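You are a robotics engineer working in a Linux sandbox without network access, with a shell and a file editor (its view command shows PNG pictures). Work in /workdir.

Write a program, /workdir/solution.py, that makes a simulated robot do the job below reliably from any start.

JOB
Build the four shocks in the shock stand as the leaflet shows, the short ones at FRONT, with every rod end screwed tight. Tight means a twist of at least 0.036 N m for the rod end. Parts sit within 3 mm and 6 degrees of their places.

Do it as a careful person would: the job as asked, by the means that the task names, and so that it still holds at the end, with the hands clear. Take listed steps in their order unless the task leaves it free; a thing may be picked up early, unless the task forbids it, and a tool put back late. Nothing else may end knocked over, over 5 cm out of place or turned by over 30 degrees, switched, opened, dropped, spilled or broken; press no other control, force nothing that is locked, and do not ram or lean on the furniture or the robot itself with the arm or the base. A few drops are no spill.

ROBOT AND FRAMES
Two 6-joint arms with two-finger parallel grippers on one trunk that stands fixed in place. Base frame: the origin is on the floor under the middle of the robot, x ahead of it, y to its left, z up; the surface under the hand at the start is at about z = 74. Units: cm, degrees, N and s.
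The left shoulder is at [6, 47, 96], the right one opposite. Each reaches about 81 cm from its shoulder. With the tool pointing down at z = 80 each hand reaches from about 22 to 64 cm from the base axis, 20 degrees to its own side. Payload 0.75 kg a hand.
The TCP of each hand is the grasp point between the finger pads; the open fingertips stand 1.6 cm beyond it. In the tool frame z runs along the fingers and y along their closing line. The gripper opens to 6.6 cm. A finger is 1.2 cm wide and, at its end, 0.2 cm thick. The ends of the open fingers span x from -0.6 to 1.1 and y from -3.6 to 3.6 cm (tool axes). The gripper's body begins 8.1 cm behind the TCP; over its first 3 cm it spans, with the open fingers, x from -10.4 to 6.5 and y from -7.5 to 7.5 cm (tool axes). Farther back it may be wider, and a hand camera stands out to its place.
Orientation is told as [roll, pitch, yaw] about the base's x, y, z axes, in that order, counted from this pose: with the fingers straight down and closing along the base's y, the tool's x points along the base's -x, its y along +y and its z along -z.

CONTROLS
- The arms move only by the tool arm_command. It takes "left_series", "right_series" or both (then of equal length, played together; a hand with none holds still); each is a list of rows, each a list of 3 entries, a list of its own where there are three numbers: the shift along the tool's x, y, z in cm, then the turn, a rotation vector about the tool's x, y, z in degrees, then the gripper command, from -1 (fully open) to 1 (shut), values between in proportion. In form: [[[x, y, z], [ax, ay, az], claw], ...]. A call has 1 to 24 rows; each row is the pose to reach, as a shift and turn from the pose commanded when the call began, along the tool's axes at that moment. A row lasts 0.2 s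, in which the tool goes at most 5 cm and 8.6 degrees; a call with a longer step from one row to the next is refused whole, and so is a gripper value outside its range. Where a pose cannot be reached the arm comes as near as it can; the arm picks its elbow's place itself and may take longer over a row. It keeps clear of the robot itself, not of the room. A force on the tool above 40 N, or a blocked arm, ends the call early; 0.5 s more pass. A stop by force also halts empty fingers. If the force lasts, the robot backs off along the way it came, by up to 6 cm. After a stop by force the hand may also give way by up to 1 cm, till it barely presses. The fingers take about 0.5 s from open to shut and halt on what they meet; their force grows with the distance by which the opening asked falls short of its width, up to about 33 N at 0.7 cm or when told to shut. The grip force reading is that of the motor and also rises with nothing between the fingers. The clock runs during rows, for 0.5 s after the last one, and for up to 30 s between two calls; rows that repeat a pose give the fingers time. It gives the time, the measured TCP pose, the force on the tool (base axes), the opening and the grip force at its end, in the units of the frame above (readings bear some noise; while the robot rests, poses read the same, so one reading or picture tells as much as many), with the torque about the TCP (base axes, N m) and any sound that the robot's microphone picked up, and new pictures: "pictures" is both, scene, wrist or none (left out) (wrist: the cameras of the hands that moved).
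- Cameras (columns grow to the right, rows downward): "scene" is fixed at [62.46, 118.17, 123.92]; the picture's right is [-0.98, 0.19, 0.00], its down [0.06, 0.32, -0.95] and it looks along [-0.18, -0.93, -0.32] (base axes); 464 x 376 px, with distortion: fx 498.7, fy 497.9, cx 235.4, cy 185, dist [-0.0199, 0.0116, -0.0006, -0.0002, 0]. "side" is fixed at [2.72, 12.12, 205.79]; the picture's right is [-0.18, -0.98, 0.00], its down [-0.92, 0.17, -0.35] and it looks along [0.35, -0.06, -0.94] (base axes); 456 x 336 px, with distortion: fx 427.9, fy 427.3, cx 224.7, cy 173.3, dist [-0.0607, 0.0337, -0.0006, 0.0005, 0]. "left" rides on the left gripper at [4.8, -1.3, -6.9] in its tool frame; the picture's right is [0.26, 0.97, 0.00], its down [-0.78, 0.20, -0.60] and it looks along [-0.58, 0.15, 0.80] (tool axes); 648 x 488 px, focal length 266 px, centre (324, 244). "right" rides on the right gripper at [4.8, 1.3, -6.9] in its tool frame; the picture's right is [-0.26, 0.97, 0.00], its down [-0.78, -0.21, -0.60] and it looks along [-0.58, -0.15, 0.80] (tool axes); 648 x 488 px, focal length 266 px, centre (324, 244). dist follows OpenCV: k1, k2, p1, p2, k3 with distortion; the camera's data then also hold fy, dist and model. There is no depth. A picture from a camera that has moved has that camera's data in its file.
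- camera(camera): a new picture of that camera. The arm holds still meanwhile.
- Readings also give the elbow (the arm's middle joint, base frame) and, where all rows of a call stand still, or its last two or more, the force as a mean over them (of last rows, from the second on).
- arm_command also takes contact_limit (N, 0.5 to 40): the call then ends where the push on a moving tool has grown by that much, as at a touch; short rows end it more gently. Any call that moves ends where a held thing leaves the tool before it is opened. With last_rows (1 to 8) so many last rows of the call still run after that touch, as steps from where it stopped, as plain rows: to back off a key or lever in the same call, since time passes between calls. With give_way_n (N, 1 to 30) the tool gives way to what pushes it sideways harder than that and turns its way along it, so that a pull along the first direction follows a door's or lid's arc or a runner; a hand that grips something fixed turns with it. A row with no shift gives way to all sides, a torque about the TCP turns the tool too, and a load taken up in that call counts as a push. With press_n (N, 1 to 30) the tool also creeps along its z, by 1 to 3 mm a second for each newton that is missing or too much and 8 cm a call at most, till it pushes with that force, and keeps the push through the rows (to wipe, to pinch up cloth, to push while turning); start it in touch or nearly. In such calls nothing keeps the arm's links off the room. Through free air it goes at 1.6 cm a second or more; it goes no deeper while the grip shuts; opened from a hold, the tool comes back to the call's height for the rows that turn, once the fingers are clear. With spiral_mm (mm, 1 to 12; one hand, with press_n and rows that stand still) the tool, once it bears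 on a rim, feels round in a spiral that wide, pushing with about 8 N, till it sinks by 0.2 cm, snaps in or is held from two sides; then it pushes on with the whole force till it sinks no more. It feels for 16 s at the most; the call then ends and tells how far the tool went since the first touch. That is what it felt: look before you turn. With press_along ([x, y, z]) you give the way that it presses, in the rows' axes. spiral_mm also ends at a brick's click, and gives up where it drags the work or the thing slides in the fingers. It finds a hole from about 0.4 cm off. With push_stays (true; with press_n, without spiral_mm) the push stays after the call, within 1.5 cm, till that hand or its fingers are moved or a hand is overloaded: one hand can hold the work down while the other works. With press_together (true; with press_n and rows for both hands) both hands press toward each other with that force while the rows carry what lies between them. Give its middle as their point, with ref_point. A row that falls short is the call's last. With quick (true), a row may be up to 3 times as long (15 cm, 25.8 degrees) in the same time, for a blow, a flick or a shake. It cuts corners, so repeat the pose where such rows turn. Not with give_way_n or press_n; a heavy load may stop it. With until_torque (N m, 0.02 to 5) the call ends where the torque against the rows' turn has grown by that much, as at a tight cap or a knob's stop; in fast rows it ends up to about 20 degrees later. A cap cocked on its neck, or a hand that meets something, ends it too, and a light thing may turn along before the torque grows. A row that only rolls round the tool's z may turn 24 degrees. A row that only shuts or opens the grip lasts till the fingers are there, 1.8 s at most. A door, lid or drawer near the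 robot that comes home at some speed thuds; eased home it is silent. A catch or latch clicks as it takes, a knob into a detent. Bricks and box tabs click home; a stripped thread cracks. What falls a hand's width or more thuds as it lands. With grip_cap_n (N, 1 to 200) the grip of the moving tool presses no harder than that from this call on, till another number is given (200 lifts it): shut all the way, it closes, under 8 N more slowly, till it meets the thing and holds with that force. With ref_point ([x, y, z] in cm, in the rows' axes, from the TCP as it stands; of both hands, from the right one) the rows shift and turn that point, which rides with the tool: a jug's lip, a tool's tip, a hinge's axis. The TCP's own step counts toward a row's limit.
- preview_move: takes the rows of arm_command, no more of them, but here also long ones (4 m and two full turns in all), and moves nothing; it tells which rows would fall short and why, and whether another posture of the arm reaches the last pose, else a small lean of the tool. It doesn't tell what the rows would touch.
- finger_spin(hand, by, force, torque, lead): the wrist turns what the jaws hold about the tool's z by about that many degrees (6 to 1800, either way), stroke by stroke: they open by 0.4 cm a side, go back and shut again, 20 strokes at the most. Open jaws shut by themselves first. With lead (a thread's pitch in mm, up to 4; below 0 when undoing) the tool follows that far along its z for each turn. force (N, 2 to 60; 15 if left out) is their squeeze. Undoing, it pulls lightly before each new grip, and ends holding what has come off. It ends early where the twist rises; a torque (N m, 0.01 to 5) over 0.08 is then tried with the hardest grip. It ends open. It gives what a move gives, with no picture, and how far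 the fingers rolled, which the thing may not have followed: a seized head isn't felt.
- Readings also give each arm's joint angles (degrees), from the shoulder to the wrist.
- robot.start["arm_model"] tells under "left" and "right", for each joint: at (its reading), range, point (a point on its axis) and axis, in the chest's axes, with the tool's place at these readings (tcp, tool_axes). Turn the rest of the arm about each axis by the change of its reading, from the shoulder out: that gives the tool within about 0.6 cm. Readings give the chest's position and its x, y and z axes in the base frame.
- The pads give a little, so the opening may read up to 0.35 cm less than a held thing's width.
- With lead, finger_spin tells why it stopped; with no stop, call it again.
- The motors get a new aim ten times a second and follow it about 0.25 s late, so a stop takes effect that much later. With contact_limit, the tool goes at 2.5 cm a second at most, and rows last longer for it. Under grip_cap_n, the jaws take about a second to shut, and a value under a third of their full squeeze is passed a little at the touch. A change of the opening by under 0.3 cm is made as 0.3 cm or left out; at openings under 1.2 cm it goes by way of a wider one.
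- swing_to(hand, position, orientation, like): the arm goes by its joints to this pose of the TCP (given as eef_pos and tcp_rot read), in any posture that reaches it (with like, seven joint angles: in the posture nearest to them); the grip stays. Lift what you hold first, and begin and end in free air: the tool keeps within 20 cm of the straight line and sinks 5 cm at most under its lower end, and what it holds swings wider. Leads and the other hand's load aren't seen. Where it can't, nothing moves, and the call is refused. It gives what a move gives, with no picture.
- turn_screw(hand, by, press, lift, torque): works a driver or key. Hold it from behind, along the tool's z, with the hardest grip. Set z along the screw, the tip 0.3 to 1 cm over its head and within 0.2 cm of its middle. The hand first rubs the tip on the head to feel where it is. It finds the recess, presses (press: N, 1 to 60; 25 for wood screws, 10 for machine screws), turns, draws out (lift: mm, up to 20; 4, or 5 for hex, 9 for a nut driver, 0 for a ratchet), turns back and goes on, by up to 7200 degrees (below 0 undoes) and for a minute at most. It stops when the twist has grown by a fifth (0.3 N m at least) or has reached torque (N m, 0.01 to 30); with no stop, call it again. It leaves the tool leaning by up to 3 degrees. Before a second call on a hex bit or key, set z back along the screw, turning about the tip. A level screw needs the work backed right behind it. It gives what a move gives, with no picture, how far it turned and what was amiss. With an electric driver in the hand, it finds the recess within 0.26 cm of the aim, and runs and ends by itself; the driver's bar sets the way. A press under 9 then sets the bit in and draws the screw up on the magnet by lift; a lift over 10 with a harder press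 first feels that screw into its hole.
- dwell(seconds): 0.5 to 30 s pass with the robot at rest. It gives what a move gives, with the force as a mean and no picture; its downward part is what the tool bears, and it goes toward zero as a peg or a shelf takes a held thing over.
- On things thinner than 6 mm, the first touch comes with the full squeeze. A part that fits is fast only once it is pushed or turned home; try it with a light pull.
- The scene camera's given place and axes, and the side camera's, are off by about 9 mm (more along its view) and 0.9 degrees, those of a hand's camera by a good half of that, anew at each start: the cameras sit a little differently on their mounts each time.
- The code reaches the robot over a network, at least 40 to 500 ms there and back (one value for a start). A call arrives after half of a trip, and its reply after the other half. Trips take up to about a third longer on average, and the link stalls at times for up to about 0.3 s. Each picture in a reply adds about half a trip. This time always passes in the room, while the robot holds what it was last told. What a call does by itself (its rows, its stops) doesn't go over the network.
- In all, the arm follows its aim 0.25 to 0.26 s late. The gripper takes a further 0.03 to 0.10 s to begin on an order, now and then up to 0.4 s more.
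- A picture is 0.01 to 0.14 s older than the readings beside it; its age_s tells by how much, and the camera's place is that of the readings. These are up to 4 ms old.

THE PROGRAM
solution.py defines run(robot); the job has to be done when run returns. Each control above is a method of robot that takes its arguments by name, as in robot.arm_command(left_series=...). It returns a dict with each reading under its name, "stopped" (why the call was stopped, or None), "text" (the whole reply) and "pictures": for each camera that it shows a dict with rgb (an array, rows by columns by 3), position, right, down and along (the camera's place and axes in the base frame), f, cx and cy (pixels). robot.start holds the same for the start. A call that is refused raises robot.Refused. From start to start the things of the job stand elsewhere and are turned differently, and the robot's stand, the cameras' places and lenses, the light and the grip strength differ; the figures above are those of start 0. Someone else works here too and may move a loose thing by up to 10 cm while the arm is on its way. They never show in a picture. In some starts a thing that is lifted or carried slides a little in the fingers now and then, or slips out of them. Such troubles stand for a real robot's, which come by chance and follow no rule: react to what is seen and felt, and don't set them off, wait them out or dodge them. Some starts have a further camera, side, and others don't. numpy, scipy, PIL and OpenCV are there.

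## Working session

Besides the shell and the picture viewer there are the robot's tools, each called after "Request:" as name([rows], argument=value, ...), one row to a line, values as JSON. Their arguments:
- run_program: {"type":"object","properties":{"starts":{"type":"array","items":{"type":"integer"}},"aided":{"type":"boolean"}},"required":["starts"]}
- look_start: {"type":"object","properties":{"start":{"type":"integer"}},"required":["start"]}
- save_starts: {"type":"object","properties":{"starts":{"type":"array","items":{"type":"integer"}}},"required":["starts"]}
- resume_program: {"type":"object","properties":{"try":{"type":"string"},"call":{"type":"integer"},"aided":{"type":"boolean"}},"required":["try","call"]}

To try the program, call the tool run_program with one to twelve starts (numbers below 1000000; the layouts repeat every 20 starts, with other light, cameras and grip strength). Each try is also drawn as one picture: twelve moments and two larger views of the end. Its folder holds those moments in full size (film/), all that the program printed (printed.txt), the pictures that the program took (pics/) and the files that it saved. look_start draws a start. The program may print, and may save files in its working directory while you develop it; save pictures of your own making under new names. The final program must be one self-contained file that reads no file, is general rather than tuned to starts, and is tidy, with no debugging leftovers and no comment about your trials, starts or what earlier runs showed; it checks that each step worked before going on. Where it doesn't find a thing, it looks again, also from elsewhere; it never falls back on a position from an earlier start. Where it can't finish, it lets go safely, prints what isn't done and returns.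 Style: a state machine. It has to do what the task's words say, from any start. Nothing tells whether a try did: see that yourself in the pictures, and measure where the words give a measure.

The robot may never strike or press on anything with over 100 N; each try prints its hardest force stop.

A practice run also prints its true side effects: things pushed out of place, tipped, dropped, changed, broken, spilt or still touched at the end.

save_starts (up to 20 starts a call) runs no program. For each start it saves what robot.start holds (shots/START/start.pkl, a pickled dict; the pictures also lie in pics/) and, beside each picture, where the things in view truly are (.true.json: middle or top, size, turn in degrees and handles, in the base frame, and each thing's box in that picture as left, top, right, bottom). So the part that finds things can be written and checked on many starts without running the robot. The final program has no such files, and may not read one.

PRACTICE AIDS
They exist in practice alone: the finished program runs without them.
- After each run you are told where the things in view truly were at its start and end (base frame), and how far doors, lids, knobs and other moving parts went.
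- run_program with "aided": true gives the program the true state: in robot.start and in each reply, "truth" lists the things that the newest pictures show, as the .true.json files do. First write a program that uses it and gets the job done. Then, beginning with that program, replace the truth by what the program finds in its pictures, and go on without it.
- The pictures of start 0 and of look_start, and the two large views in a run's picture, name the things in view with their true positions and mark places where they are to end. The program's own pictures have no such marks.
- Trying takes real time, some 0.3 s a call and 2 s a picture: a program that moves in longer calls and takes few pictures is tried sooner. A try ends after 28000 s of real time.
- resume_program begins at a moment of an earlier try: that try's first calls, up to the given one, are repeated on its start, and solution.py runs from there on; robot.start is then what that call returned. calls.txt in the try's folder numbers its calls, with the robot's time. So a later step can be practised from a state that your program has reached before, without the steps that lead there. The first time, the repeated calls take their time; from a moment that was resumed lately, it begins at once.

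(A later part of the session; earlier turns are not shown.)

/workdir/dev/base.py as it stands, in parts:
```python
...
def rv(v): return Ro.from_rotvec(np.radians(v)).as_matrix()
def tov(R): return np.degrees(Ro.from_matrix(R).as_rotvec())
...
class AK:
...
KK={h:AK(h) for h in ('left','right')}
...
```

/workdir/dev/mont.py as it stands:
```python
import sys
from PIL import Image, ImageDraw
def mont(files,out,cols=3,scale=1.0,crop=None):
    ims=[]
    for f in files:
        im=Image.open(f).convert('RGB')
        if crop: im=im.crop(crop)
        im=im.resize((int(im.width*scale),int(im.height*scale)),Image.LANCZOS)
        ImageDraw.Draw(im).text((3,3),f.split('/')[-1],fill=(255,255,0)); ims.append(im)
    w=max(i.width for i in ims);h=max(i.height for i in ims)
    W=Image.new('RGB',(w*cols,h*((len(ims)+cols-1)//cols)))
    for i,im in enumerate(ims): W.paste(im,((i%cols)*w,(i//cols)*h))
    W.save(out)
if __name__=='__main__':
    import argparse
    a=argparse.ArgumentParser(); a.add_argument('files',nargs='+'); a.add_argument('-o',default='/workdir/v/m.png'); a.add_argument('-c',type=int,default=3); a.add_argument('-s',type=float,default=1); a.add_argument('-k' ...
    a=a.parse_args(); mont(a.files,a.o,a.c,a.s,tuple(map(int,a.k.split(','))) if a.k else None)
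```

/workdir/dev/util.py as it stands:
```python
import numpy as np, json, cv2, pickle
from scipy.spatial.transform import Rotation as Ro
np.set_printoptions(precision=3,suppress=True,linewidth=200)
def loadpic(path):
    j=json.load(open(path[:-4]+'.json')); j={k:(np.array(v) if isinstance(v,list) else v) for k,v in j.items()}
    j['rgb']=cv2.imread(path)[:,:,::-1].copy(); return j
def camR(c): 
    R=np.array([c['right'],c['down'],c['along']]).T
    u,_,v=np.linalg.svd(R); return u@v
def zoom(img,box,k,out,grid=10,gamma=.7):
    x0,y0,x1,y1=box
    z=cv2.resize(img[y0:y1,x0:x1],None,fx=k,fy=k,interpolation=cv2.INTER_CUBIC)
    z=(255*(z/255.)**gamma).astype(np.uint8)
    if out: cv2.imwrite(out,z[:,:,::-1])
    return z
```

Request:
run_program(starts=[0,5,10,12], aided=true)

```text
start 0: the program crashed; ended at 250 s after 73 calls; force stops 0; side effects: none; picture: runs/004_start0/film.png
truly, at the start (base frame, cm): short damper middle [51.5, 16.2, 80.4], turned -90.0 degrees; spring collar middle [35.0, 35.7, 74.4], turned -95.0 degrees; short spring middle [57.3, -14.5, 77.0], turned 55.0 degrees; spring cup middle [33.5, 6.9, 75.3], turned -90.0 degrees; short damper middle [51.5, 27.2, 80.4], turned -65.0 degrees; spring collar middle [33.5, 20.4, 75.3], turned -90.0 degrees; short spring middle [37.5, -22.5, 77.9], turned 45.0 degrees; spring cup middle [30.0, 1.3, 75.3], turned 36.0 degrees; long damper middle [51.5, 10.7, 81.2], turned -110.0 degrees; spring collar middle [33.5, 14.6, 75.3], turned -90.0 degrees; long spring middle [38.8, -27.4, 78.7], turned 71.0 degrees; spring cup middle [39.6, -16.2, 75.3], turned 1.0 degrees; long damper middle [51.5, 21.7, 81.2], turned -80.0 degrees; spring collar middle [42.5, 39.4, 74.4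], turned -126.0 degrees; long spring middle [46.7, -30.3, 78.7], turned -114.0 degrees; spring cup middle [42.7, -20.5, 75.3], turned -87.0 degrees
truly, at the end (base frame, cm): short damper middle [51.5, 16.2, 80.4], turned -90.0 degrees; spring collar middle [35.0, 35.7, 74.4], turned -95.0 degrees; short spring middle [57.3, -14.5, 77.0], turned 55.0 degrees; spring cup middle [33.5, 6.9, 75.3], turned -90.0 degrees; short damper middle [51.5, 27.2, 80.4], turned -65.0 degrees; spring collar middle [33.5, 20.4, 75.3], turned -90.0 degrees; short spring middle [37.5, -22.5, 77.9], turned 45.0 degrees; spring cup middle [30.0, 1.3, 75.3], turned 36.0 degrees; long damper middle [51.5, 10.7, 81.2], turned -110.0 degrees; spring collar middle [33.5, 14.6, 75.3], turned -90.0 degrees; long spring middle [38.8, -27.4, 78.7], turned 71.0 degrees; spring cup middle [39.6, -16.2, 75.3], turned 1.0 degrees; long damper middle [51.5, 21.7, 81.2], turned -80.0 degrees; spring collar middle [42.5, 39.4, 74.4], turned -126.0 degrees; long spring middle [46.7, -30.3, 78.7], turned -114.0 degrees; spring cup middle [42.7, -20.5, 75.3], turned -87.0 degrees
Traceback (most recent call last):
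  File "solution.py", line 98, in run
    go(h,p,R,'data',pictures='wrist'); n+=1
    ~~^^^^^^^^^^^^^^^^^^^^^^^^^^^^^^^
  File "solution.py", line 83, in go
    jmove(b,h,qs,tag=tag,**kw)
    ~~~~~^^^^^^^^^^^^^^^^^^^^^
  File "solution.py", line 69, in jmove
    rep=b.r.arm_command(**{h+'_series':[[(A.T@(q-a)).tolist(),tov(A.T@Q).tolist(),float(b.claw[h])] for q,Q in P]},**kw)
Refused: row 1 steps farther than a row can; nothing moved

start 5: the program crashed; ended at 82 s after 25 calls; force stops 0; side effects: none; picture: runs/004_start5/film.png
truly, at the start (base frame, cm): short damper middle [51.5, 11.2, 80.4], turned -90.0 degrees; spring collar middle [33.5, 21.2, 75.3], turned -90.0 degrees; short spring middle [54.7, -26.8, 77.9], turned -89.0 degrees; spring cup middle [30.8, 1.5, 75.3], turned 72.0 degrees; short damper middle [51.5, 22.2, 80.4], turned -65.0 degrees; spring collar middle [33.5, 15.4, 75.3], turned -90.0 degrees; short spring middle [35.5, -15.9, 77.9], turned -46.0 degrees; spring cup middle [29.7, -27.6, 75.3], turned -139.0 degrees; long damper middle [51.5, 5.7, 81.2], turned -110.0 degrees; spring collar middle [33.5, 9.6, 75.3], turned -90.0 degrees; long spring middle [42.5, -41.8, 77.8], turned -27.0 degrees; spring cup middle [37.5, -21.0, 75.3], turned 122.0 degrees; long damper middle [51.5, 16.7, 81.2], turned -80.0 degrees; spring collar middle [41.0, 21.2, 75.3], turned -90.0 degrees; long spring middle [51.5, -45.8, 77.8], turned 35.0 degrees; spring cup middle [38.9, -25.9, 75.3], turned -54.0 degrees
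truly, at the end (base frame, cm): short damper middle [51.5, 11.2, 80.4], turned -90.0 degrees; spring collar middle [33.5, 21.2, 75.3], turned -90.0 degrees; short spring middle [54.7, -26.8, 77.9], turned -89.0 degrees; spring cup middle [30.8, 1.5, 75.3], turned 72.0 degrees; short damper middle [51.5, 22.2, 80.4], turned -65.0 degrees; spring collar middle [33.5, 15.4, 75.3], turned -90.0 degrees; short spring middle [35.5, -15.9, 77.9], turned -46.0 degrees; spring cup middle [29.7, -27.6, 75.3], turned -139.0 degrees; long damper middle [51.5, 5.7, 81.2], turned -110.0 degrees; spring collar middle [33.5, 9.6, 75.3], turned -90.0 degrees; long spring middle [42.5, -41.8, 77.8], turned -27.0 degrees; spring cup middle [37.5, -21.0, 75.3], turned 122.0 degrees; long damper middle [51.5, 16.7, 81.2], turned -80.0 degrees; spring collar middle [41.0, 21.2, 75.3], turned -90.0 degrees; long spring middle [51.5, -45.8, 77.8], turned 35.0 degrees; spring cup middle [38.9, -25.9, 75.3], turned -54.0 degrees
Traceback (most recent call last):
  File "solution.py", line 98, in run
    go(h,p,R,'data',pictures='wrist'); n+=1
    ~~^^^^^^^^^^^^^^^^^^^^^^^^^^^^^^^
  File "solution.py", line 83, in go
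    jmove(b,h,qs,tag=tag,**kw)
    ~~~~~^^^^^^^^^^^^^^^^^^^^^
  File "solution.py", line 69, in jmove
    rep=b.r.arm_command(**{h+'_series':[[(A.T@(q-a)).tolist(),tov(A.T@Q).tolist(),float(b.claw[h])] for q,Q in P]},**kw)
Refused: row 1 steps farther than a row can; nothing moved

start 10: the program crashed; ended at 200 s after 61 calls; force stops 0; side effects: none; picture: runs/004_start10/film.png
truly, at the start (base frame, cm): short damper middle [56.5, 16.2, 80.4], turned -90.0 degrees; spring collar middle [38.5, 26.2, 75.3], turned -90.0 degrees; short spring middle [62.1, -4.8, 77.0], turned -52.0 degrees; spring cup middle [45.9, -17.9, 75.3], turned 70.0 degrees; short damper middle [56.5, 27.2, 80.4], turned -65.0 degrees; spring collar middle [45.1, 37.6, 74.4], turned -86.0 degrees; short spring middle [46.6, -23.3, 77.9], turned 6.0 degrees; spring cup middle [37.6, 3.9, 75.3], turned -59.0 degrees; long damper middle [56.5, 10.7, 81.2], turned -110.0 degrees; spring collar middle [38.5, 14.6, 75.3], turned -90.0 degrees; long spring middle [48.9, -37.7, 75.2], turned 4.0 degrees; spring cup middle [38.5, -4.7, 75.3], turned -90.0 degrees; long damper middle [56.5, 21.7, 81.2], turned -80.0 degrees; spring collar middle [29.9, 30.0, 74.4], turned -25.0 degrees; long spring middle [55.1, -41.2, 77.8], turned 160.0 degrees; spring cup middle [38.5, -10.5, 75.3], turned -90.0 degrees
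truly, at the end (base frame, cm): short damper middle [56.5, 16.2, 80.4], turned -90.0 degrees; spring collar middle [38.5, 26.2, 75.3], turned -90.0 degrees; short spring middle [62.1, -4.8, 77.0], turned -52.0 degrees; spring cup middle [45.9, -17.9, 75.3], turned 70.0 degrees; short damper middle [56.5, 27.2, 80.4], turned -65.0 degrees; spring collar middle [45.1, 37.6, 74.4], turned -86.0 degrees; short spring middle [46.6, -23.3, 77.9], turned 6.0 degrees; spring cup middle [37.6, 3.9, 75.3], turned -59.0 degrees; long damper middle [56.5, 10.7, 81.2], turned -110.0 degrees; spring collar middle [38.5, 14.6, 75.3], turned -90.0 degrees; long spring middle [48.9, -37.7, 75.2], turned 4.0 degrees; spring cup middle [38.5, -4.7, 75.3], turned -90.0 degrees; long damper middle [56.5, 21.7, 81.2], turned -80.0 degrees; spring collar middle [29.9, 30.0, 74.4], turned -25.0 degrees; long spring middle [55.1, -41.2, 77.8], turned 160.0 degrees; spring cup middle [38.5, -10.5, 75.3], turned -90.0 degrees
Traceback (most recent call last):
  File "solution.py", line 98, in run
    go(h,p,R,'data',pictures='wrist'); n+=1
    ~~^^^^^^^^^^^^^^^^^^^^^^^^^^^^^^^
  File "solution.py", line 83, in go
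    jmove(b,h,qs,tag=tag,**kw)
    ~~~~~^^^^^^^^^^^^^^^^^^^^^
  File "solution.py", line 69, in jmove
    rep=b.r.arm_command(**{h+'_series':[[(A.T@(q-a)).tolist(),tov(A.T@Q).tolist(),float(b.claw[h])] for q,Q in P]},**kw)
Refused: row 1 steps farther than a row can; nothing moved

start 12: the program crashed; ended at 244 s after 72 calls; force stops 0; side effects: none; picture: runs/004_start12/film.png
truly, at the start (base frame, cm): short damper middle [56.5, 6.2, 80.4], turned -90.0 degrees; spring collar middle [47.5, 29.8, 74.4], turned -141.0 degrees; short spring middle [55.4, -30.1, 77.9], turned -44.0 degrees; spring cup middle [38.2, -0.7, 75.3], turned 98.0 degrees; short damper middle [56.5, 17.2, 80.4], turned -65.0 degrees; spring collar middle [38.5, 10.4, 75.3], turned -90.0 degrees; short spring middle [35.1, -28.6, 77.9], turned 16.0 degrees; spring cup middle [34.1, -16.1, 75.3], turned -9.0 degrees; long damper middle [56.5, 0.7, 81.2], turned -110.0 degrees; spring collar middle [38.5, 4.6, 75.3], turned -90.0 degrees; long spring middle [47.6, -53.5, 77.8], turned -15.0 degrees; spring cup middle [46.5, -25.6, 75.3], turned 88.0 degrees; long damper middle [56.5, 11.7, 81.2], turned -80.0 degrees; spring collar middle [39.2, 25.8, 74.4], turned 164.0 degrees; long spring middle [50.1, -39.1, 78.7], turned -23.0 degrees; spring cup middle [49.2, -32.7, 75.3], turned -170.0 degrees
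truly, at the end (base frame, cm): short damper middle [56.5, 6.2, 80.4], turned -90.0 degrees; spring collar middle [47.5, 29.8, 74.4], turned -141.0 degrees; short spring middle [55.4, -30.1, 77.9], turned -44.0 degrees; spring cup middle [38.2, -0.7, 75.3], turned 98.0 degrees; short damper middle [56.5, 17.2, 80.4], turned -65.0 degrees; spring collar middle [38.5, 10.4, 75.3], turned -90.0 degrees; short spring middle [35.1, -28.6, 77.9], turned 16.0 degrees; spring cup middle [34.1, -16.1, 75.3], turned -9.0 degrees; long damper middle [56.5, 0.7, 81.2], turned -110.0 degrees; spring collar middle [38.5, 4.6, 75.3], turned -90.0 degrees; long spring middle [47.6, -53.5, 77.8], turned -15.0 degrees; spring cup middle [46.5, -25.6, 75.3], turned 88.0 degrees; long damper middle [56.5, 11.7, 81.2], turned -80.0 degrees; spring collar middle [39.2, 25.8, 74.4], turned 164.0 degrees; long spring middle [50.1, -39.1, 78.7], turned -23.0 degrees; spring cup middle [49.2, -32.7, 75.3], turned -170.0 degrees
Traceback (most recent call last):
  File "solution.py", line 98, in run
    go(h,p,R,'data',pictures='wrist'); n+=1
    ~~^^^^^^^^^^^^^^^^^^^^^^^^^^^^^^^
  File "solution.py", line 83, in go
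    jmove(b,h,qs,tag=tag,**kw)
    ~~~~~^^^^^^^^^^^^^^^^^^^^^
  File "solution.py", line 69, in jmove
    rep=b.r.arm_command(**{h+'_series':[[(A.T@(q-a)).tolist(),tov(A.T@Q).tolist(),float(b.claw[h])] for q,Q in P]},**kw)
Refused: row 1 steps farther than a row can; nothing moved
```

```bash
cd /workdir; ls runs; ls runs/004_start0/pics/*.png | wc -l
```

```text
002_start0
003_start0
003_start4
004_start0
004_start10
004_start12
004_start5
64
```

```bash
cd /workdir
ls runs/004_start*/pics/*.png | wc -l; cd runs/004_start0/pics; python3 /workdir/dev/mont.py $(ls *_right.png | sed -n '2p;5p;9p;14p;20p;26p;38p;39p;40p') -s 0.7
```

```text
211
```

View /workdir/v/m.png

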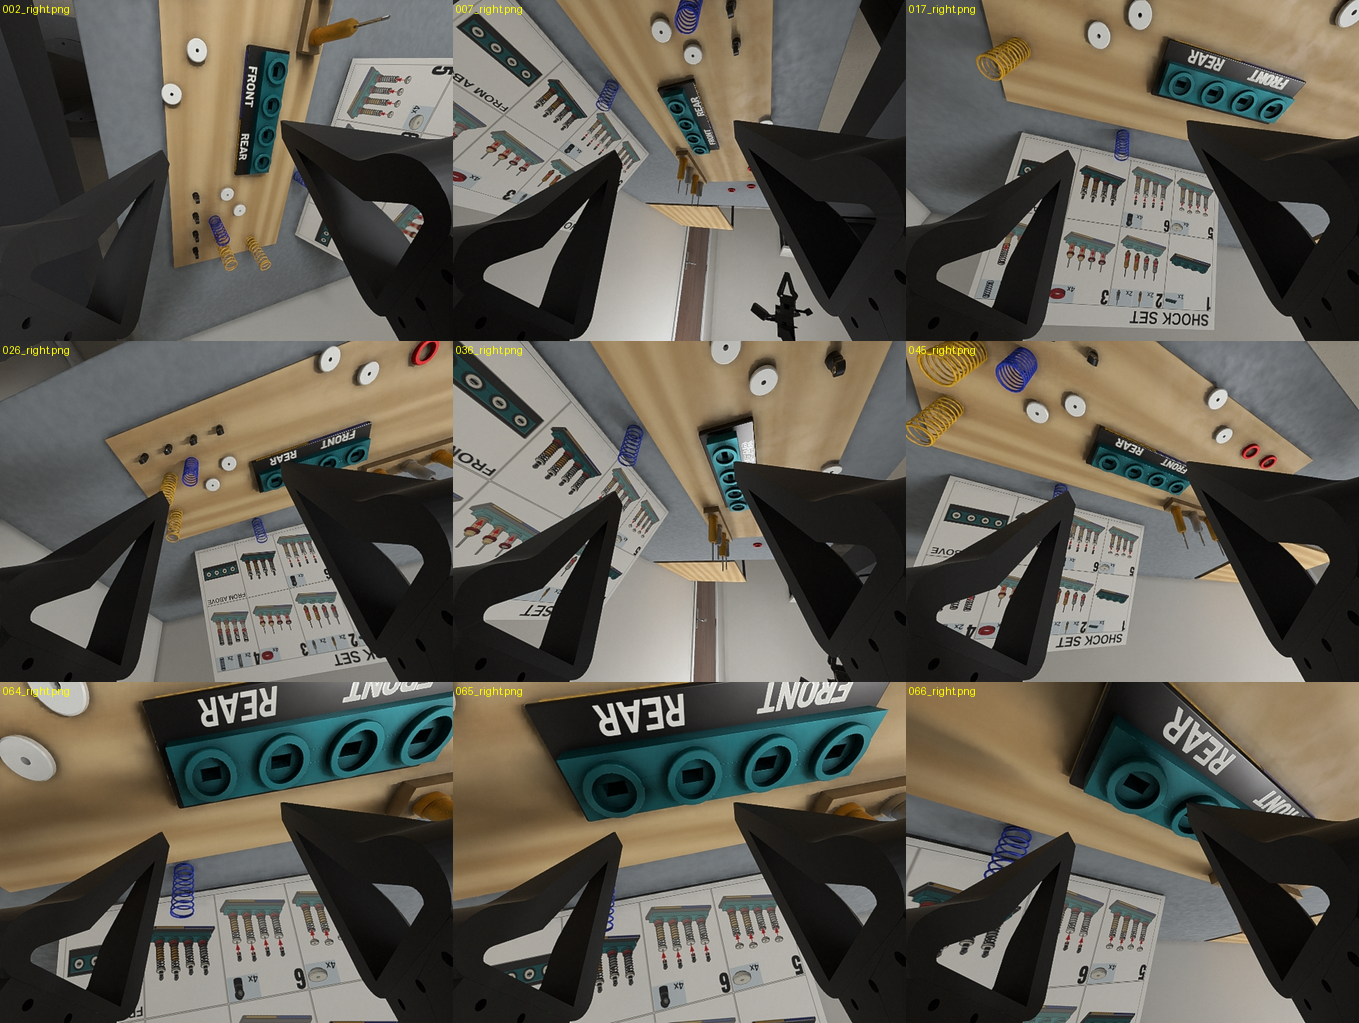

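```bash
cd /workdir; cat > dev/fit0.py <<'E'
import sys; sys.path.insert(0,'/workdir/dev')
from util import *
from base import rv,tov,Rz,KK
F=265.9; C0=np.array([323.5,243.5])
def proj(P,p,R,f=F,c=C0):
    X=(P-p)@R; z=np.maximum(X[:,2:],1e-3); return X[:,:2]/z*f+c,X
def box_sil(lo,hi,eye,step,skip=lambda a,b:False):
    out=[]; B=np.array([lo,hi])
    for a in range(3):
        b,c=(a+1)%3,(a+2)%3
        for i in (0,1):
            for j in (0,1):
                fi=(eye[b]-B[i,b])*(2*i-1)>0; fj=(eye[c]-B[j,c])*(2*j-1)>0
                if fi!=fj: out.append((a,b,c,i,j))
    return out
PAR=dict(bx0=-16.3,bx1=9.,by0=-30.,by1=30.,px0=-4.8,px1=2.5,py=10.1,pz=75.5,kx0=-1.9,kx1=1.9,ky=9.6,kz=76.6,ro=1.75,ri=1.28,rz=77.4,pitch=4.8,ox=0.,oy=0.,f=F,cx=0.,cy=0.,b0=0.,b1=0.,b2=0.,b3=0.)
def boxes(m): return [((m['bx0'],m['by0'],74.),(m['bx1'],m['by1'],74.9)),((m['px0'],-m['py'],74.9),(m['px1'],m['py'],m['pz'])),((m['kx0'],-m['ky'],m['pz']),(m['kx1'],m['ky'],m['kz']))]
# sample spec rows: (type, idx, a,b,c,i,j,t)
def specs(m,eye,things):
    S=[]
    for k,((lo,hi),step) in enumerate(zip(boxes(m),(1.,.4,.4))):
        for a,b,c,i,j in box_sil(lo,hi,eye,step):
            low=(b==2 and i==0) or (c==2 and j==0)
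            if k==1 and low and a==1 and eye[0]<lo[0]: continue
            n=max(1,int((hi[a]-lo[a])/step))
            for t in (np.arange(n)+.5)/n: S.append((0,k,a,b,c,i,j,t))
    for k in range(4):
        for r in (0,1):
            for t in np.arange(24)*np.pi/12: S.append((1,k,r,0,0,0,0,t))
    for k,th in enumerate(things):
        for t in np.arange(24)*np.pi/12:
            if np.array([np.cos(t),np.sin(t)])@(eye[:2]-th[:2])<0: S.append((2,k,0,0,0,0,0,t))
    return np.array(S)
def points(m,S,things):
    N=len(S);P=np.zeros((N,3));T=P.copy();O=P.copy();kind=np.zeros(N,int); I=S[:,:7].astype(int); t=S[:,7]
    Bx=np.array(boxes(m))
    w=np.where(I[:,0]==0)[0]; _,k,a,b,c,i,j=I[w].T
    P[w,a]=Bx[k,0,a]+t[w]*(Bx[k,1,a]-Bx[k,0,a]); P[w,b]=Bx[k,i,b]; P[w,c]=Bx[k,j,c]; T[w,a]=1; O[w,b]=2*i-1;O[w,c]=2*j-1; kind[w]=k
    D=np.c_[np.cos(t),np.sin(t),0*t]; TT=np.c_[-np.sin(t),np.cos(t),0*t]
    w=np.where(I[:,0]==1)[0]; r=np.where(I[w,2],m['ro'],m['ri'])
    P[w]=D[w]*r[:,None]+np.c_[0*r,(I[w,1]-1.5)*m['pitch'],0*r+m['rz']]; T[w]=TT[w]; O[w]=D[w]*(2*I[w,2:3]-1); kind[w]=3
    w=np.where(I[:,0]==2)[0]
    if len(w):
        th=things[I[w,1]]; P[w]=th[:,:3]+D[w]*th[:,3:4]-[m['ox'],m['oy'],0]; T[w]=TT[w];O[w]=D[w];kind[w]=th[:,4]
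    return P,T,O,kind
W=np.array([[1,0,-1],[-1,0,1],[-1,1,0],[0,.7,.5],[0,0,1],[1,-1,0]],float)  # inside minus outside is positive
def hidden_box(P,eye,lo,hi):
    d=eye-P
    with np.errstate(divide='ignore',invalid='ignore'):
        a=(np.array(lo)-P)/d;b=(np.array(hi)-P)/d
    t0=np.minimum(a,b).max(1);t1=np.maximum(a,b).min(1)
    return (t1>np.maximum(t0,0.004))&(t0<1)
def hidden_cyl(P,eye,c,r,z0,z1):
    d=eye-P; a=(z0-P[:,2])/d[:,2]; b=(z1-P[:,2])/d[:,2]
    t0=np.maximum(np.minimum(a,b),0);t1=np.minimum(np.maximum(a,b),1)
    e=P[:,:2]-c; t=np.clip(-(e*d[:,:2]).sum(1)/(d[:,:2]**2).sum(1),t0,t1)
    return (t1>t0)&(np.linalg.norm(e+t[:,None]*d[:,:2],axis=1)<r)
def search(img,uv,nr,kind,L,thr=6):
    s=np.arange(-L-3,L+3.01,.5); tg=np.c_[-nr[:,1],nr[:,0]]; pr=0
    for k in (-1,0,1):
        g=(uv[:,None]+s[None,:,None]*nr[:,None]+k*tg[:,None]).astype(np.float32)
        pr=pr+cv2.remap(img,g[...,0],g[...,1],cv2.INTER_LINEAR,borderMode=cv2.BORDER_REPLICATE)/3
    f=(pr*W[kind][:,None]).sum(2); g=f[:,:-4]-f[:,4:]; sg=s[2:-2]
    sc=np.where(np.abs(sg)<=L,g*(1-.5*(sg/(L+1))**2),-1e9); i=sc.argmax(1); n=np.arange(len(uv))
    idx=(i+2)[:,None]+np.arange(-4,5); q=pr[n[:,None],idx]
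    d=q[:,0]-q[:,-1]; a=((q-q[:,-1:])*d[:,None]).sum(2)/((d*d).sum(1)+1e-6)[:,None]
    off=sg[i]-2+.5*(a[:,1:-1].sum(1)+.5)
    ok=(g[n,i]>thr)&(np.abs(sg[i])<L)&(np.abs(off-sg[i])<1)
    return off,ok,g[n,i]
def measure(img,mask,m,p,R,things,L):
    S=specs(m,p,things-[m['ox'],m['oy'],0,0,0] if len(things) else things); P,T,O,kind=points(m,S,things)
    uv,X=proj(P,p,R); t=proj(P+.01*T,p,R)[0]-uv; o=proj(P+.01*O,p,R)[0]-uv
    nr=np.c_[-t[:,1],t[:,0]]; ln=np.linalg.norm(nr,axis=1); nr/=ln[:,None]+1e-12; nr*=np.sign((nr*o).sum(1))[:,None]
    ok=(X[:,2]>2)&(uv>4).all(1)&(uv<[643,483]).all(1)&(ln>.01)
    ok[ok]&=~mask[uv[ok,1].round().astype(int),uv[ok,0].round().astype(int)]
    B=boxes(m); g=.12
    for k in (1,2): ok&=~(hidden_box(P,p,np.array(B[k][0])-g,np.array(B[k][1])+g)&((kind<k)|(kind>3)))
    for k in range(4): ok&=~(hidden_cyl(P,p,np.array([0,(k-1.5)*m['pitch']]),m['ro']+g,m['kz'],m['rz']+g)&(kind!=3))
    for k in range(4): ok&=~hidden_cyl(P,p,np.array([6,12.9+5.5*k]),1.4,75,84)
    ok&=~hidden_box(P,p,(4,10,74.9),(8,32.5,76.7))
    if L>5: ok&=kind!=3
    S,uv,nr,kind=S[ok],uv[ok],nr[ok],kind[ok]
    if not len(S): return S,uv,nr,kind
    off,ok,g=search(img,uv,nr,kind,L)
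    return S[ok],(uv+off[:,None]*nr)[ok],nr[ok],kind[ok]
def resid(m,p,R,things,M):
    S,uv,nr,kind=M; P=points(m,S,things)[0]
    b=np.array([m['b0'],m['b1'],m['b2'],m['b3'],0,0])
    return ((proj(P,p,R,m['f'],C0+[m['cx'],m['cy']])[0]-uv)*nr).sum(1)+b[kind]
def jac(m,p,R,things,M):
    S,uv,nr,kind=M; P=points(m,S,things)[0]; X=(P-p)@R
    g=np.c_[nr*F/X[:,2:],-(nr*X[:,:2]).sum(1)*F/X[:,2]**2]@R.T
    return np.c_[-g,np.cross(g,P-p)]
def track(img,mask,m,p,R,things,Ls=(20,12,6,3,2)):
    p0,R0=p,R
    for L in Ls:
        M=measure(img,mask,m,p,R,things,L)
        if len(M[0])<10: return p,R,M,9
        for s in (L/2,L/3,L/4,L/6,L/6):
            r=resid(m,p,R,things,M);J=jac(m,p,R,things,M); w=1/(1+(r/s)**2)**2/s**2/4
            H=np.diag([1,1,1,300,300,300.]); e=np.r_[p-p0,np.radians(tov(R@R0.T))]
            d=-np.linalg.solve((J.T*w)@J+H,(J.T*w)@r+H@e); p=p+d[:3]; R=rv(np.degrees(d[3:]))@R
    return p,R,M,np.median(np.abs(resid(m,p,R,things,M)))
def overlay(rgb,m,p,R,things,M,k=1):
    im=cv2.resize(rgb,None,fx=k,fy=k,interpolation=cv2.INTER_CUBIC); r=resid(m,p,R,things,M)
    P=points(m,specs(m,p,things-[m['ox'],m['oy'],0,0,0] if len(things) else things),things)[0]; uv,X=proj(P,p,R)
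    for a in uv[X[:,2]>1]: cv2.circle(im,tuple(((a+.5)*k).astype(int).clip(-9999,9999)),1,(0,0,255),-1)
    for a,e in zip(M[1],r): cv2.circle(im,tuple(((a+.5)*k).astype(int)),1,(0,255,0) if abs(e)<.6 else (255,0,255),-1)
    return im
E
cat > dev/fit1.py <<'E'
from fit0 import *
import glob
m=dict(PAR)
def getthings(s):
    T=json.load(open(f'/workdir/shots/{s}/pics/000_scene.true.json'))['things']
    d=sorted([t['centre'] for t in T if 'damper' in t['name']],key=lambda c:c[1])[0]; C=np.array([d[0]-6,d[1]-12.9,0])
    return C,np.array([[*(np.array(t['centre'])-C)[:2],t['foot_top_z'][1],t['size'][0]/2,4 if 'cup' in t['name'] else 5] for t in T if ('cup' in t['name'] or 'collar' in t['name']) and t['tilt']==0])
D=[]
for s in (0,5,10,12):
    C,things=getthings(s)
    for h in ('right','left'):
        fs=sorted(glob.glob(f'/workdir/runs/004_start{s}/pics/*_{h}.png'))
        if len(fs)<5: continue
        cs=[loadpic(f) for f in fs]
        mx=np.percentile([c['rgb'].max(2) for c in cs],85,axis=0); mask=(mx<85).astype(np.uint8)
        n,lab=cv2.connectedComponents(mask); mask=np.isin(lab,[l for l in np.unique(lab[-1]) if l]).astype(np.uint8)
        mask=cv2.dilate(mask,np.ones((9,9)))>0
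        for f,c in zip(fs,cs):
            img=c['rgb'].astype(np.float32); p=c['position']-C; R=camR(c)
            best=None
            for a in [(0,0,0)]+[(x,y,0) for x in (-3,3) for y in (-3,3)]:
                o=track(img,mask,m,p,R@rv(a),things)
                sc=(np.abs(resid(m,o[0],o[1],things,o[2]))<1).sum() if len(o[2][0])>10 else 0
                if best is None or sc>best[0]: best=(sc,o)
            o=best[1]
            D.append(dict(f=f,s=s,h=h,mask=mask,things=things,C=C,p0=p,R0=R,p=o[0],R=o[1],n=best[0]))
            print(s,f[-13:],best[0],len(o[2][0]),round(o[3],2),o[0]-p,tov(o[1]@R.T))
pickle.dump(D,open('/workdir/dev/D.pkl','wb'))
E
cd dev; time python3 fit1.py | awk 'NR%8==0'
```

```text
0 015_right.png 200 324 0.8 [-0.018 -0.134 -0.561] [-1.356 -0.501  2.573]
0 031_right.png 145 184 0.35 [ 0.67  -0.484  0.284] [-1.841  0.002  3.754]
0 042_right.png 248 372 0.61 [ 0.679 -0.597  0.546] [-0.328  0.502  3.122]
0 054_right.png 207 350 0.81 [ 0.559  0.435 -0.123] [-2.335  0.511  1.994]
0 066_right.png 76 86 0.07 [0.557 0.355 0.243] [-1.382  2.01   3.991]
0 /079_left.png 138 170 0.16 [-1.092  0.219 -0.262] [ 1.235 -2.663 -0.945]
0 /091_left.png 130 184 0.37 [ 1.057  0.183 -0.476] [ 1.271  0.678 -0.887]
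5 002_right.png 260 338 0.5 [-0.016  0.03  -0.692] [-1.807 -2.567  6.119]
5 014_right.png 171 289 0.74 [ 1.066 -0.277 -0.257] [-4.708  0.955  4.676]
5 027_right.png 311 392 0.44 [ 2.817 -0.017  0.606] [-4.913  0.962  5.278]
10 004_right.png 169 229 0.46 [ 0.875 -0.962 -1.358] [-0.754  0.135  2.405]
10 018_right.png 230 280 0.27 [ 2.175 -0.698 -0.418] [-3.065  3.196  2.207]
10 030_right.png 200 274 0.48 [ 0.836  0.79  -0.915] [-2.251  0.055  2.273]
10 041_right.png 163 258 0.61 [ 0.959 -0.946 -1.159] [-0.737  0.235  2.041]
10 054_right.png 203 300 0.64 [ 1.815 -0.131  1.459] [-4.773  3.306  0.563]
10 /070_left.png 191 276 0.54 [-0.491 -0.915  1.136] [ 4.179 -0.41   2.408]
10 /082_left.png 110 140 0.46 [ 0.39  -0.203  0.47 ] [1.84  1.078 2.144]
12 010_right.png 194 264 0.65 [-0.693 -0.6   -0.757] [ 3.847 -2.107 -3.253]
12 021_right.png 175 271 0.67 [1.298 0.052 0.477] [ 1.021  2.814 -5.293]
12 034_right.png 202 254 0.31 [ 0.545  0.29  -0.133] [ 4.1    2.718 -3.516]
12 045_right.png 222 338 0.72 [ 1.159 -0.654 -0.472] [ 3.377  1.734 -3.804]
12 058_right.png 112 147 0.44 [ 1.015 -0.783 -0.142] [ 1.846  1.642 -4.857]
12 /071_left.png 99 145 0.58 [0.03  0.046 0.281] [-4.061 -2.172 -2.321]
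12 /082_left.png 284 368 0.5 [ 1.141 -0.94   0.062] [ 2.628  1.11  -3.716]
12 /094_left.png 272 356 0.41 [ 1.169 -1.032 -0.72 ] [ 2.785  1.407 -3.552]
real	0m43.100s
user	0m42.661s
sys	0m0.282s
```

```bash
cd /workdir/dev; cat > fit2.py <<'E'
from fit0 import *
D=pickle.load(open('D.pkl','rb')); m=dict(PAR)
D=[d for d in D if d['n']>90]
for d in D: d['rgb']=loadpic(d['f'])['rgb']
def joint(free,it,L):
    global m
    for d in D:
        d['p'],d['R'],d['M'],d['e']=track(d['rgb'].astype(np.float32),d['mask'],m,d['p'],d['R'],d['things'],(L,))
    for _ in range(it):
        H=np.eye(len(free))*1e-2; g=np.zeros(len(free)); keep=[]
        for d in D:
            a=(d['p'],d['R'],d['things'],d['M'])
            if len(d['M'][0])<30: keep.append(None); continue
            r=resid(m,*a); J=jac(m,*a); K=np.array([(resid({**m,k:m[k]+1e-3},*a)-r)/1e-3 for k in free]).T
            w=1/(1+(r/(L/4))**2)**2; A=np.linalg.inv((J.T*w)@J+np.eye(6)*1e-3); B=(J.T*w)@K; gj=(J.T*w)@r
            H+=(K.T*w)@K-B.T@A@B; g+=(K.T*w)@r-B.T@A@gj; keep.append((A,B,gj))
        x=-np.linalg.solve(H,g)
        for k,v in zip(free,x): m[k]+=v
        for d,kp in zip(D,keep):
            if kp is None: continue
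            e=-kp[0]@(kp[2]+kp[1]@x); d['p']=d['p']+e[:3]; d['R']=rv(np.degrees(e[3:]))@d['R']
    print(L,np.median([d['e'] for d in D]),{k:round(float(v),3) for k,v in m.items()})
geo=[k for k in m if k not in ('f','cx','cy','b0','b1','b2','b3')]
nr=[k for k in geo if k not in ('ro','ri','rz','pitch','ox')]
joint(nr,3,10);joint(nr,3,6);joint(geo,3,5);joint(geo,3,4);joint(geo,3,3);joint(geo,3,2);joint(geo,3,2)
m0=dict(m)
joint(list(m),3,2);joint(list(m),3,2)
ims=[overlay(d['rgb'],m,d['p'],d['R'],d['things'],d['M']) for d in (D[1],D[13],D[38],D[120])]
cv2.imwrite('/workdir/v/m.png',np.vstack([np.hstack(ims[:2]),np.hstack(ims[2:])])[:,:,::-1])
for d in D: d.pop('rgb')
pickle.dump((m,D),open('D2.pkl','wb'))
E
time python3 fit2.py
```

```text
10 0.8349796387942812 {'bx0': -16.448, 'bx1': 9.492, 'by0': -31.163, 'by1': 31.538, 'px0': -4.628, 'px1': 2.253, 'py': 10.209, 'pz': 75.977, 'kx0': -2.237, 'kx1': 1.695, 'ky': 9.615, 'kz': 77.17, 'ro': 1.75, 'ri': 1.28, 'rz': 77.4, 'pitch': 4.8, 'ox': 0.0, 'oy': 0.3, 'f': 265.9, 'cx': 0.0, 'cy': 0.0, 'b0': 0.0, 'b1': 0.0, 'b2': 0.0, 'b3': 0.0}
6 0.4179975502076738 {'bx0': -16.453, 'bx1': 9.488, 'by0': -31.74, 'by1': 32.028, 'px0': -4.659, 'px1': 2.248, 'py': 10.285, 'pz': 75.941, 'kx0': -2.398, 'kx1': 1.569, 'ky': 9.604, 'kz': 77.311, 'ro': 1.75, 'ri': 1.28, 'rz': 77.4, 'pitch': 4.8, 'ox': 0.0, 'oy': 0.391, 'f': 265.9, 'cx': 0.0, 'cy': 0.0, 'b0': 0.0, 'b1': 0.0, 'b2': 0.0, 'b3': 0.0}
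5 0.5383598069806467 {'bx0': -16.162, 'bx1': 9.768, 'by0': -31.964, 'by1': 32.055, 'px0': -4.379, 'px1': 2.518, 'py': 10.262, 'pz': 76.016, 'kx0': -2.188, 'kx1': 1.805, 'ky': 9.593, 'kz': 77.362, 'ro': 1.7, 'ri': 1.214, 'rz': 77.81, 'pitch': 4.81, 'ox': -0.288, 'oy': 0.404, 'f': 265.9, 'cx': 0.0, 'cy': 0.0, 'b0': 0.0, 'b1': 0.0, 'b2': 0.0, 'b3': 0.0}
4 0.3659262605508252 {'bx0': -16.0, 'bx1': 9.93, 'by0': -31.991, 'by1': 32.058, 'px0': -4.187, 'px1': 2.756, 'py': 10.266, 'pz': 75.992, 'kx0': -2.024, 'kx1': 1.981, 'ky': 9.598, 'kz': 77.337, 'ro': 1.675, 'ri': 1.209, 'rz': 78.024, 'pitch': 4.806, 'ox': -0.451, 'oy': 0.392, 'f': 265.9, 'cx': 0.0, 'cy': 0.0, 'b0': 0.0, 'b1': 0.0, 'b2': 0.0, 'b3': 0.0}
3 0.2040387055399066 {'bx0': -15.982, 'bx1': 9.957, 'by0': -31.992, 'by1': 32.067, 'px0': -4.159, 'px1': 2.871, 'py': 10.279, 'pz': 75.968, 'kx0': -1.995, 'kx1': 2.009, 'ky': 9.607, 'kz': 77.327, 'ro': 1.673, 'ri': 1.218, 'rz': 78.046, 'pitch': 4.804, 'ox': -0.471, 'oy': 0.385, 'f': 265.9, 'cx': 0.0, 'cy': 0.0, 'b0': 0.0, 'b1': 0.0, 'b2': 0.0, 'b3': 0.0}
2 0.1642055773211987 {'bx0': -15.982, 'bx1': 9.962, 'by0': -31.991, 'by1': 32.076, 'px0': -4.154, 'px1': 2.891, 'py': 10.285, 'pz': 75.961, 'kx0': -1.991, 'kx1': 2.015, 'ky': 9.61, 'kz': 77.32, 'ro': 1.672, 'ri': 1.22, 'rz': 78.045, 'pitch': 4.803, 'ox': -0.474, 'oy': 0.383, 'f': 265.9, 'cx': 0.0, 'cy': 0.0, 'b0': 0.0, 'b1': 0.0, 'b2': 0.0, 'b3': 0.0}
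2 0.1603205026445139 {'bx0': -15.982, 'bx1': 9.962, 'by0': -31.991, 'by1': 32.076, 'px0': -4.155, 'px1': 2.894, 'py': 10.287, 'pz': 75.957, 'kx0': -1.989, 'kx1': 2.015, 'ky': 9.61, 'kz': 77.319, 'ro': 1.671, 'ri': 1.22, 'rz': 78.045, 'pitch': 4.803, 'ox': -0.474, 'oy': 0.383, 'f': 265.9, 'cx': 0.0, 'cy': 0.0, 'b0': 0.0, 'b1': 0.0, 'b2': 0.0, 'b3': 0.0}
2 0.16048741759739515 {'bx0': -15.958, 'bx1': 9.932, 'by0': -31.967, 'by1': 32.026, 'px0': -4.172, 'px1': 2.914, 'py': 10.308, 'pz': 75.954, 'kx0': -2.004, 'kx1': 2.028, 'ky': 9.625, 'kz': 77.335, 'ro': 1.649, 'ri': 1.242, 'rz': 78.054, 'pitch': 4.805, 'ox': -0.475, 'oy': 0.386, 'f': 265.075, 'cx': 0.087, 'cy': -0.409, 'b0': 0.262, 'b1': -0.177, 'b2': -0.182, 'b3': 0.249}
2 0.1606087235234801 {'bx0': -15.957, 'bx1': 9.929, 'by0': -31.967, 'by1': 32.016, 'px0': -4.175, 'px1': 2.92, 'py': 10.313, 'pz': 75.951, 'kx0': -2.009, 'kx1': 2.032, 'ky': 9.629, 'kz': 77.342, 'ro': 1.643, 'ri': 1.246, 'rz': 78.058, 'pitch': 4.804, 'ox': -0.475, 'oy': 0.387, 'f': 265.09, 'cx': 0.088, 'cy': -0.393, 'b0': 0.271, 'b1': -0.206, 'b2': -0.244, 'b3': 0.307}
real	0m33.852s
user	0m33.728s
sys	0m0.270s
```

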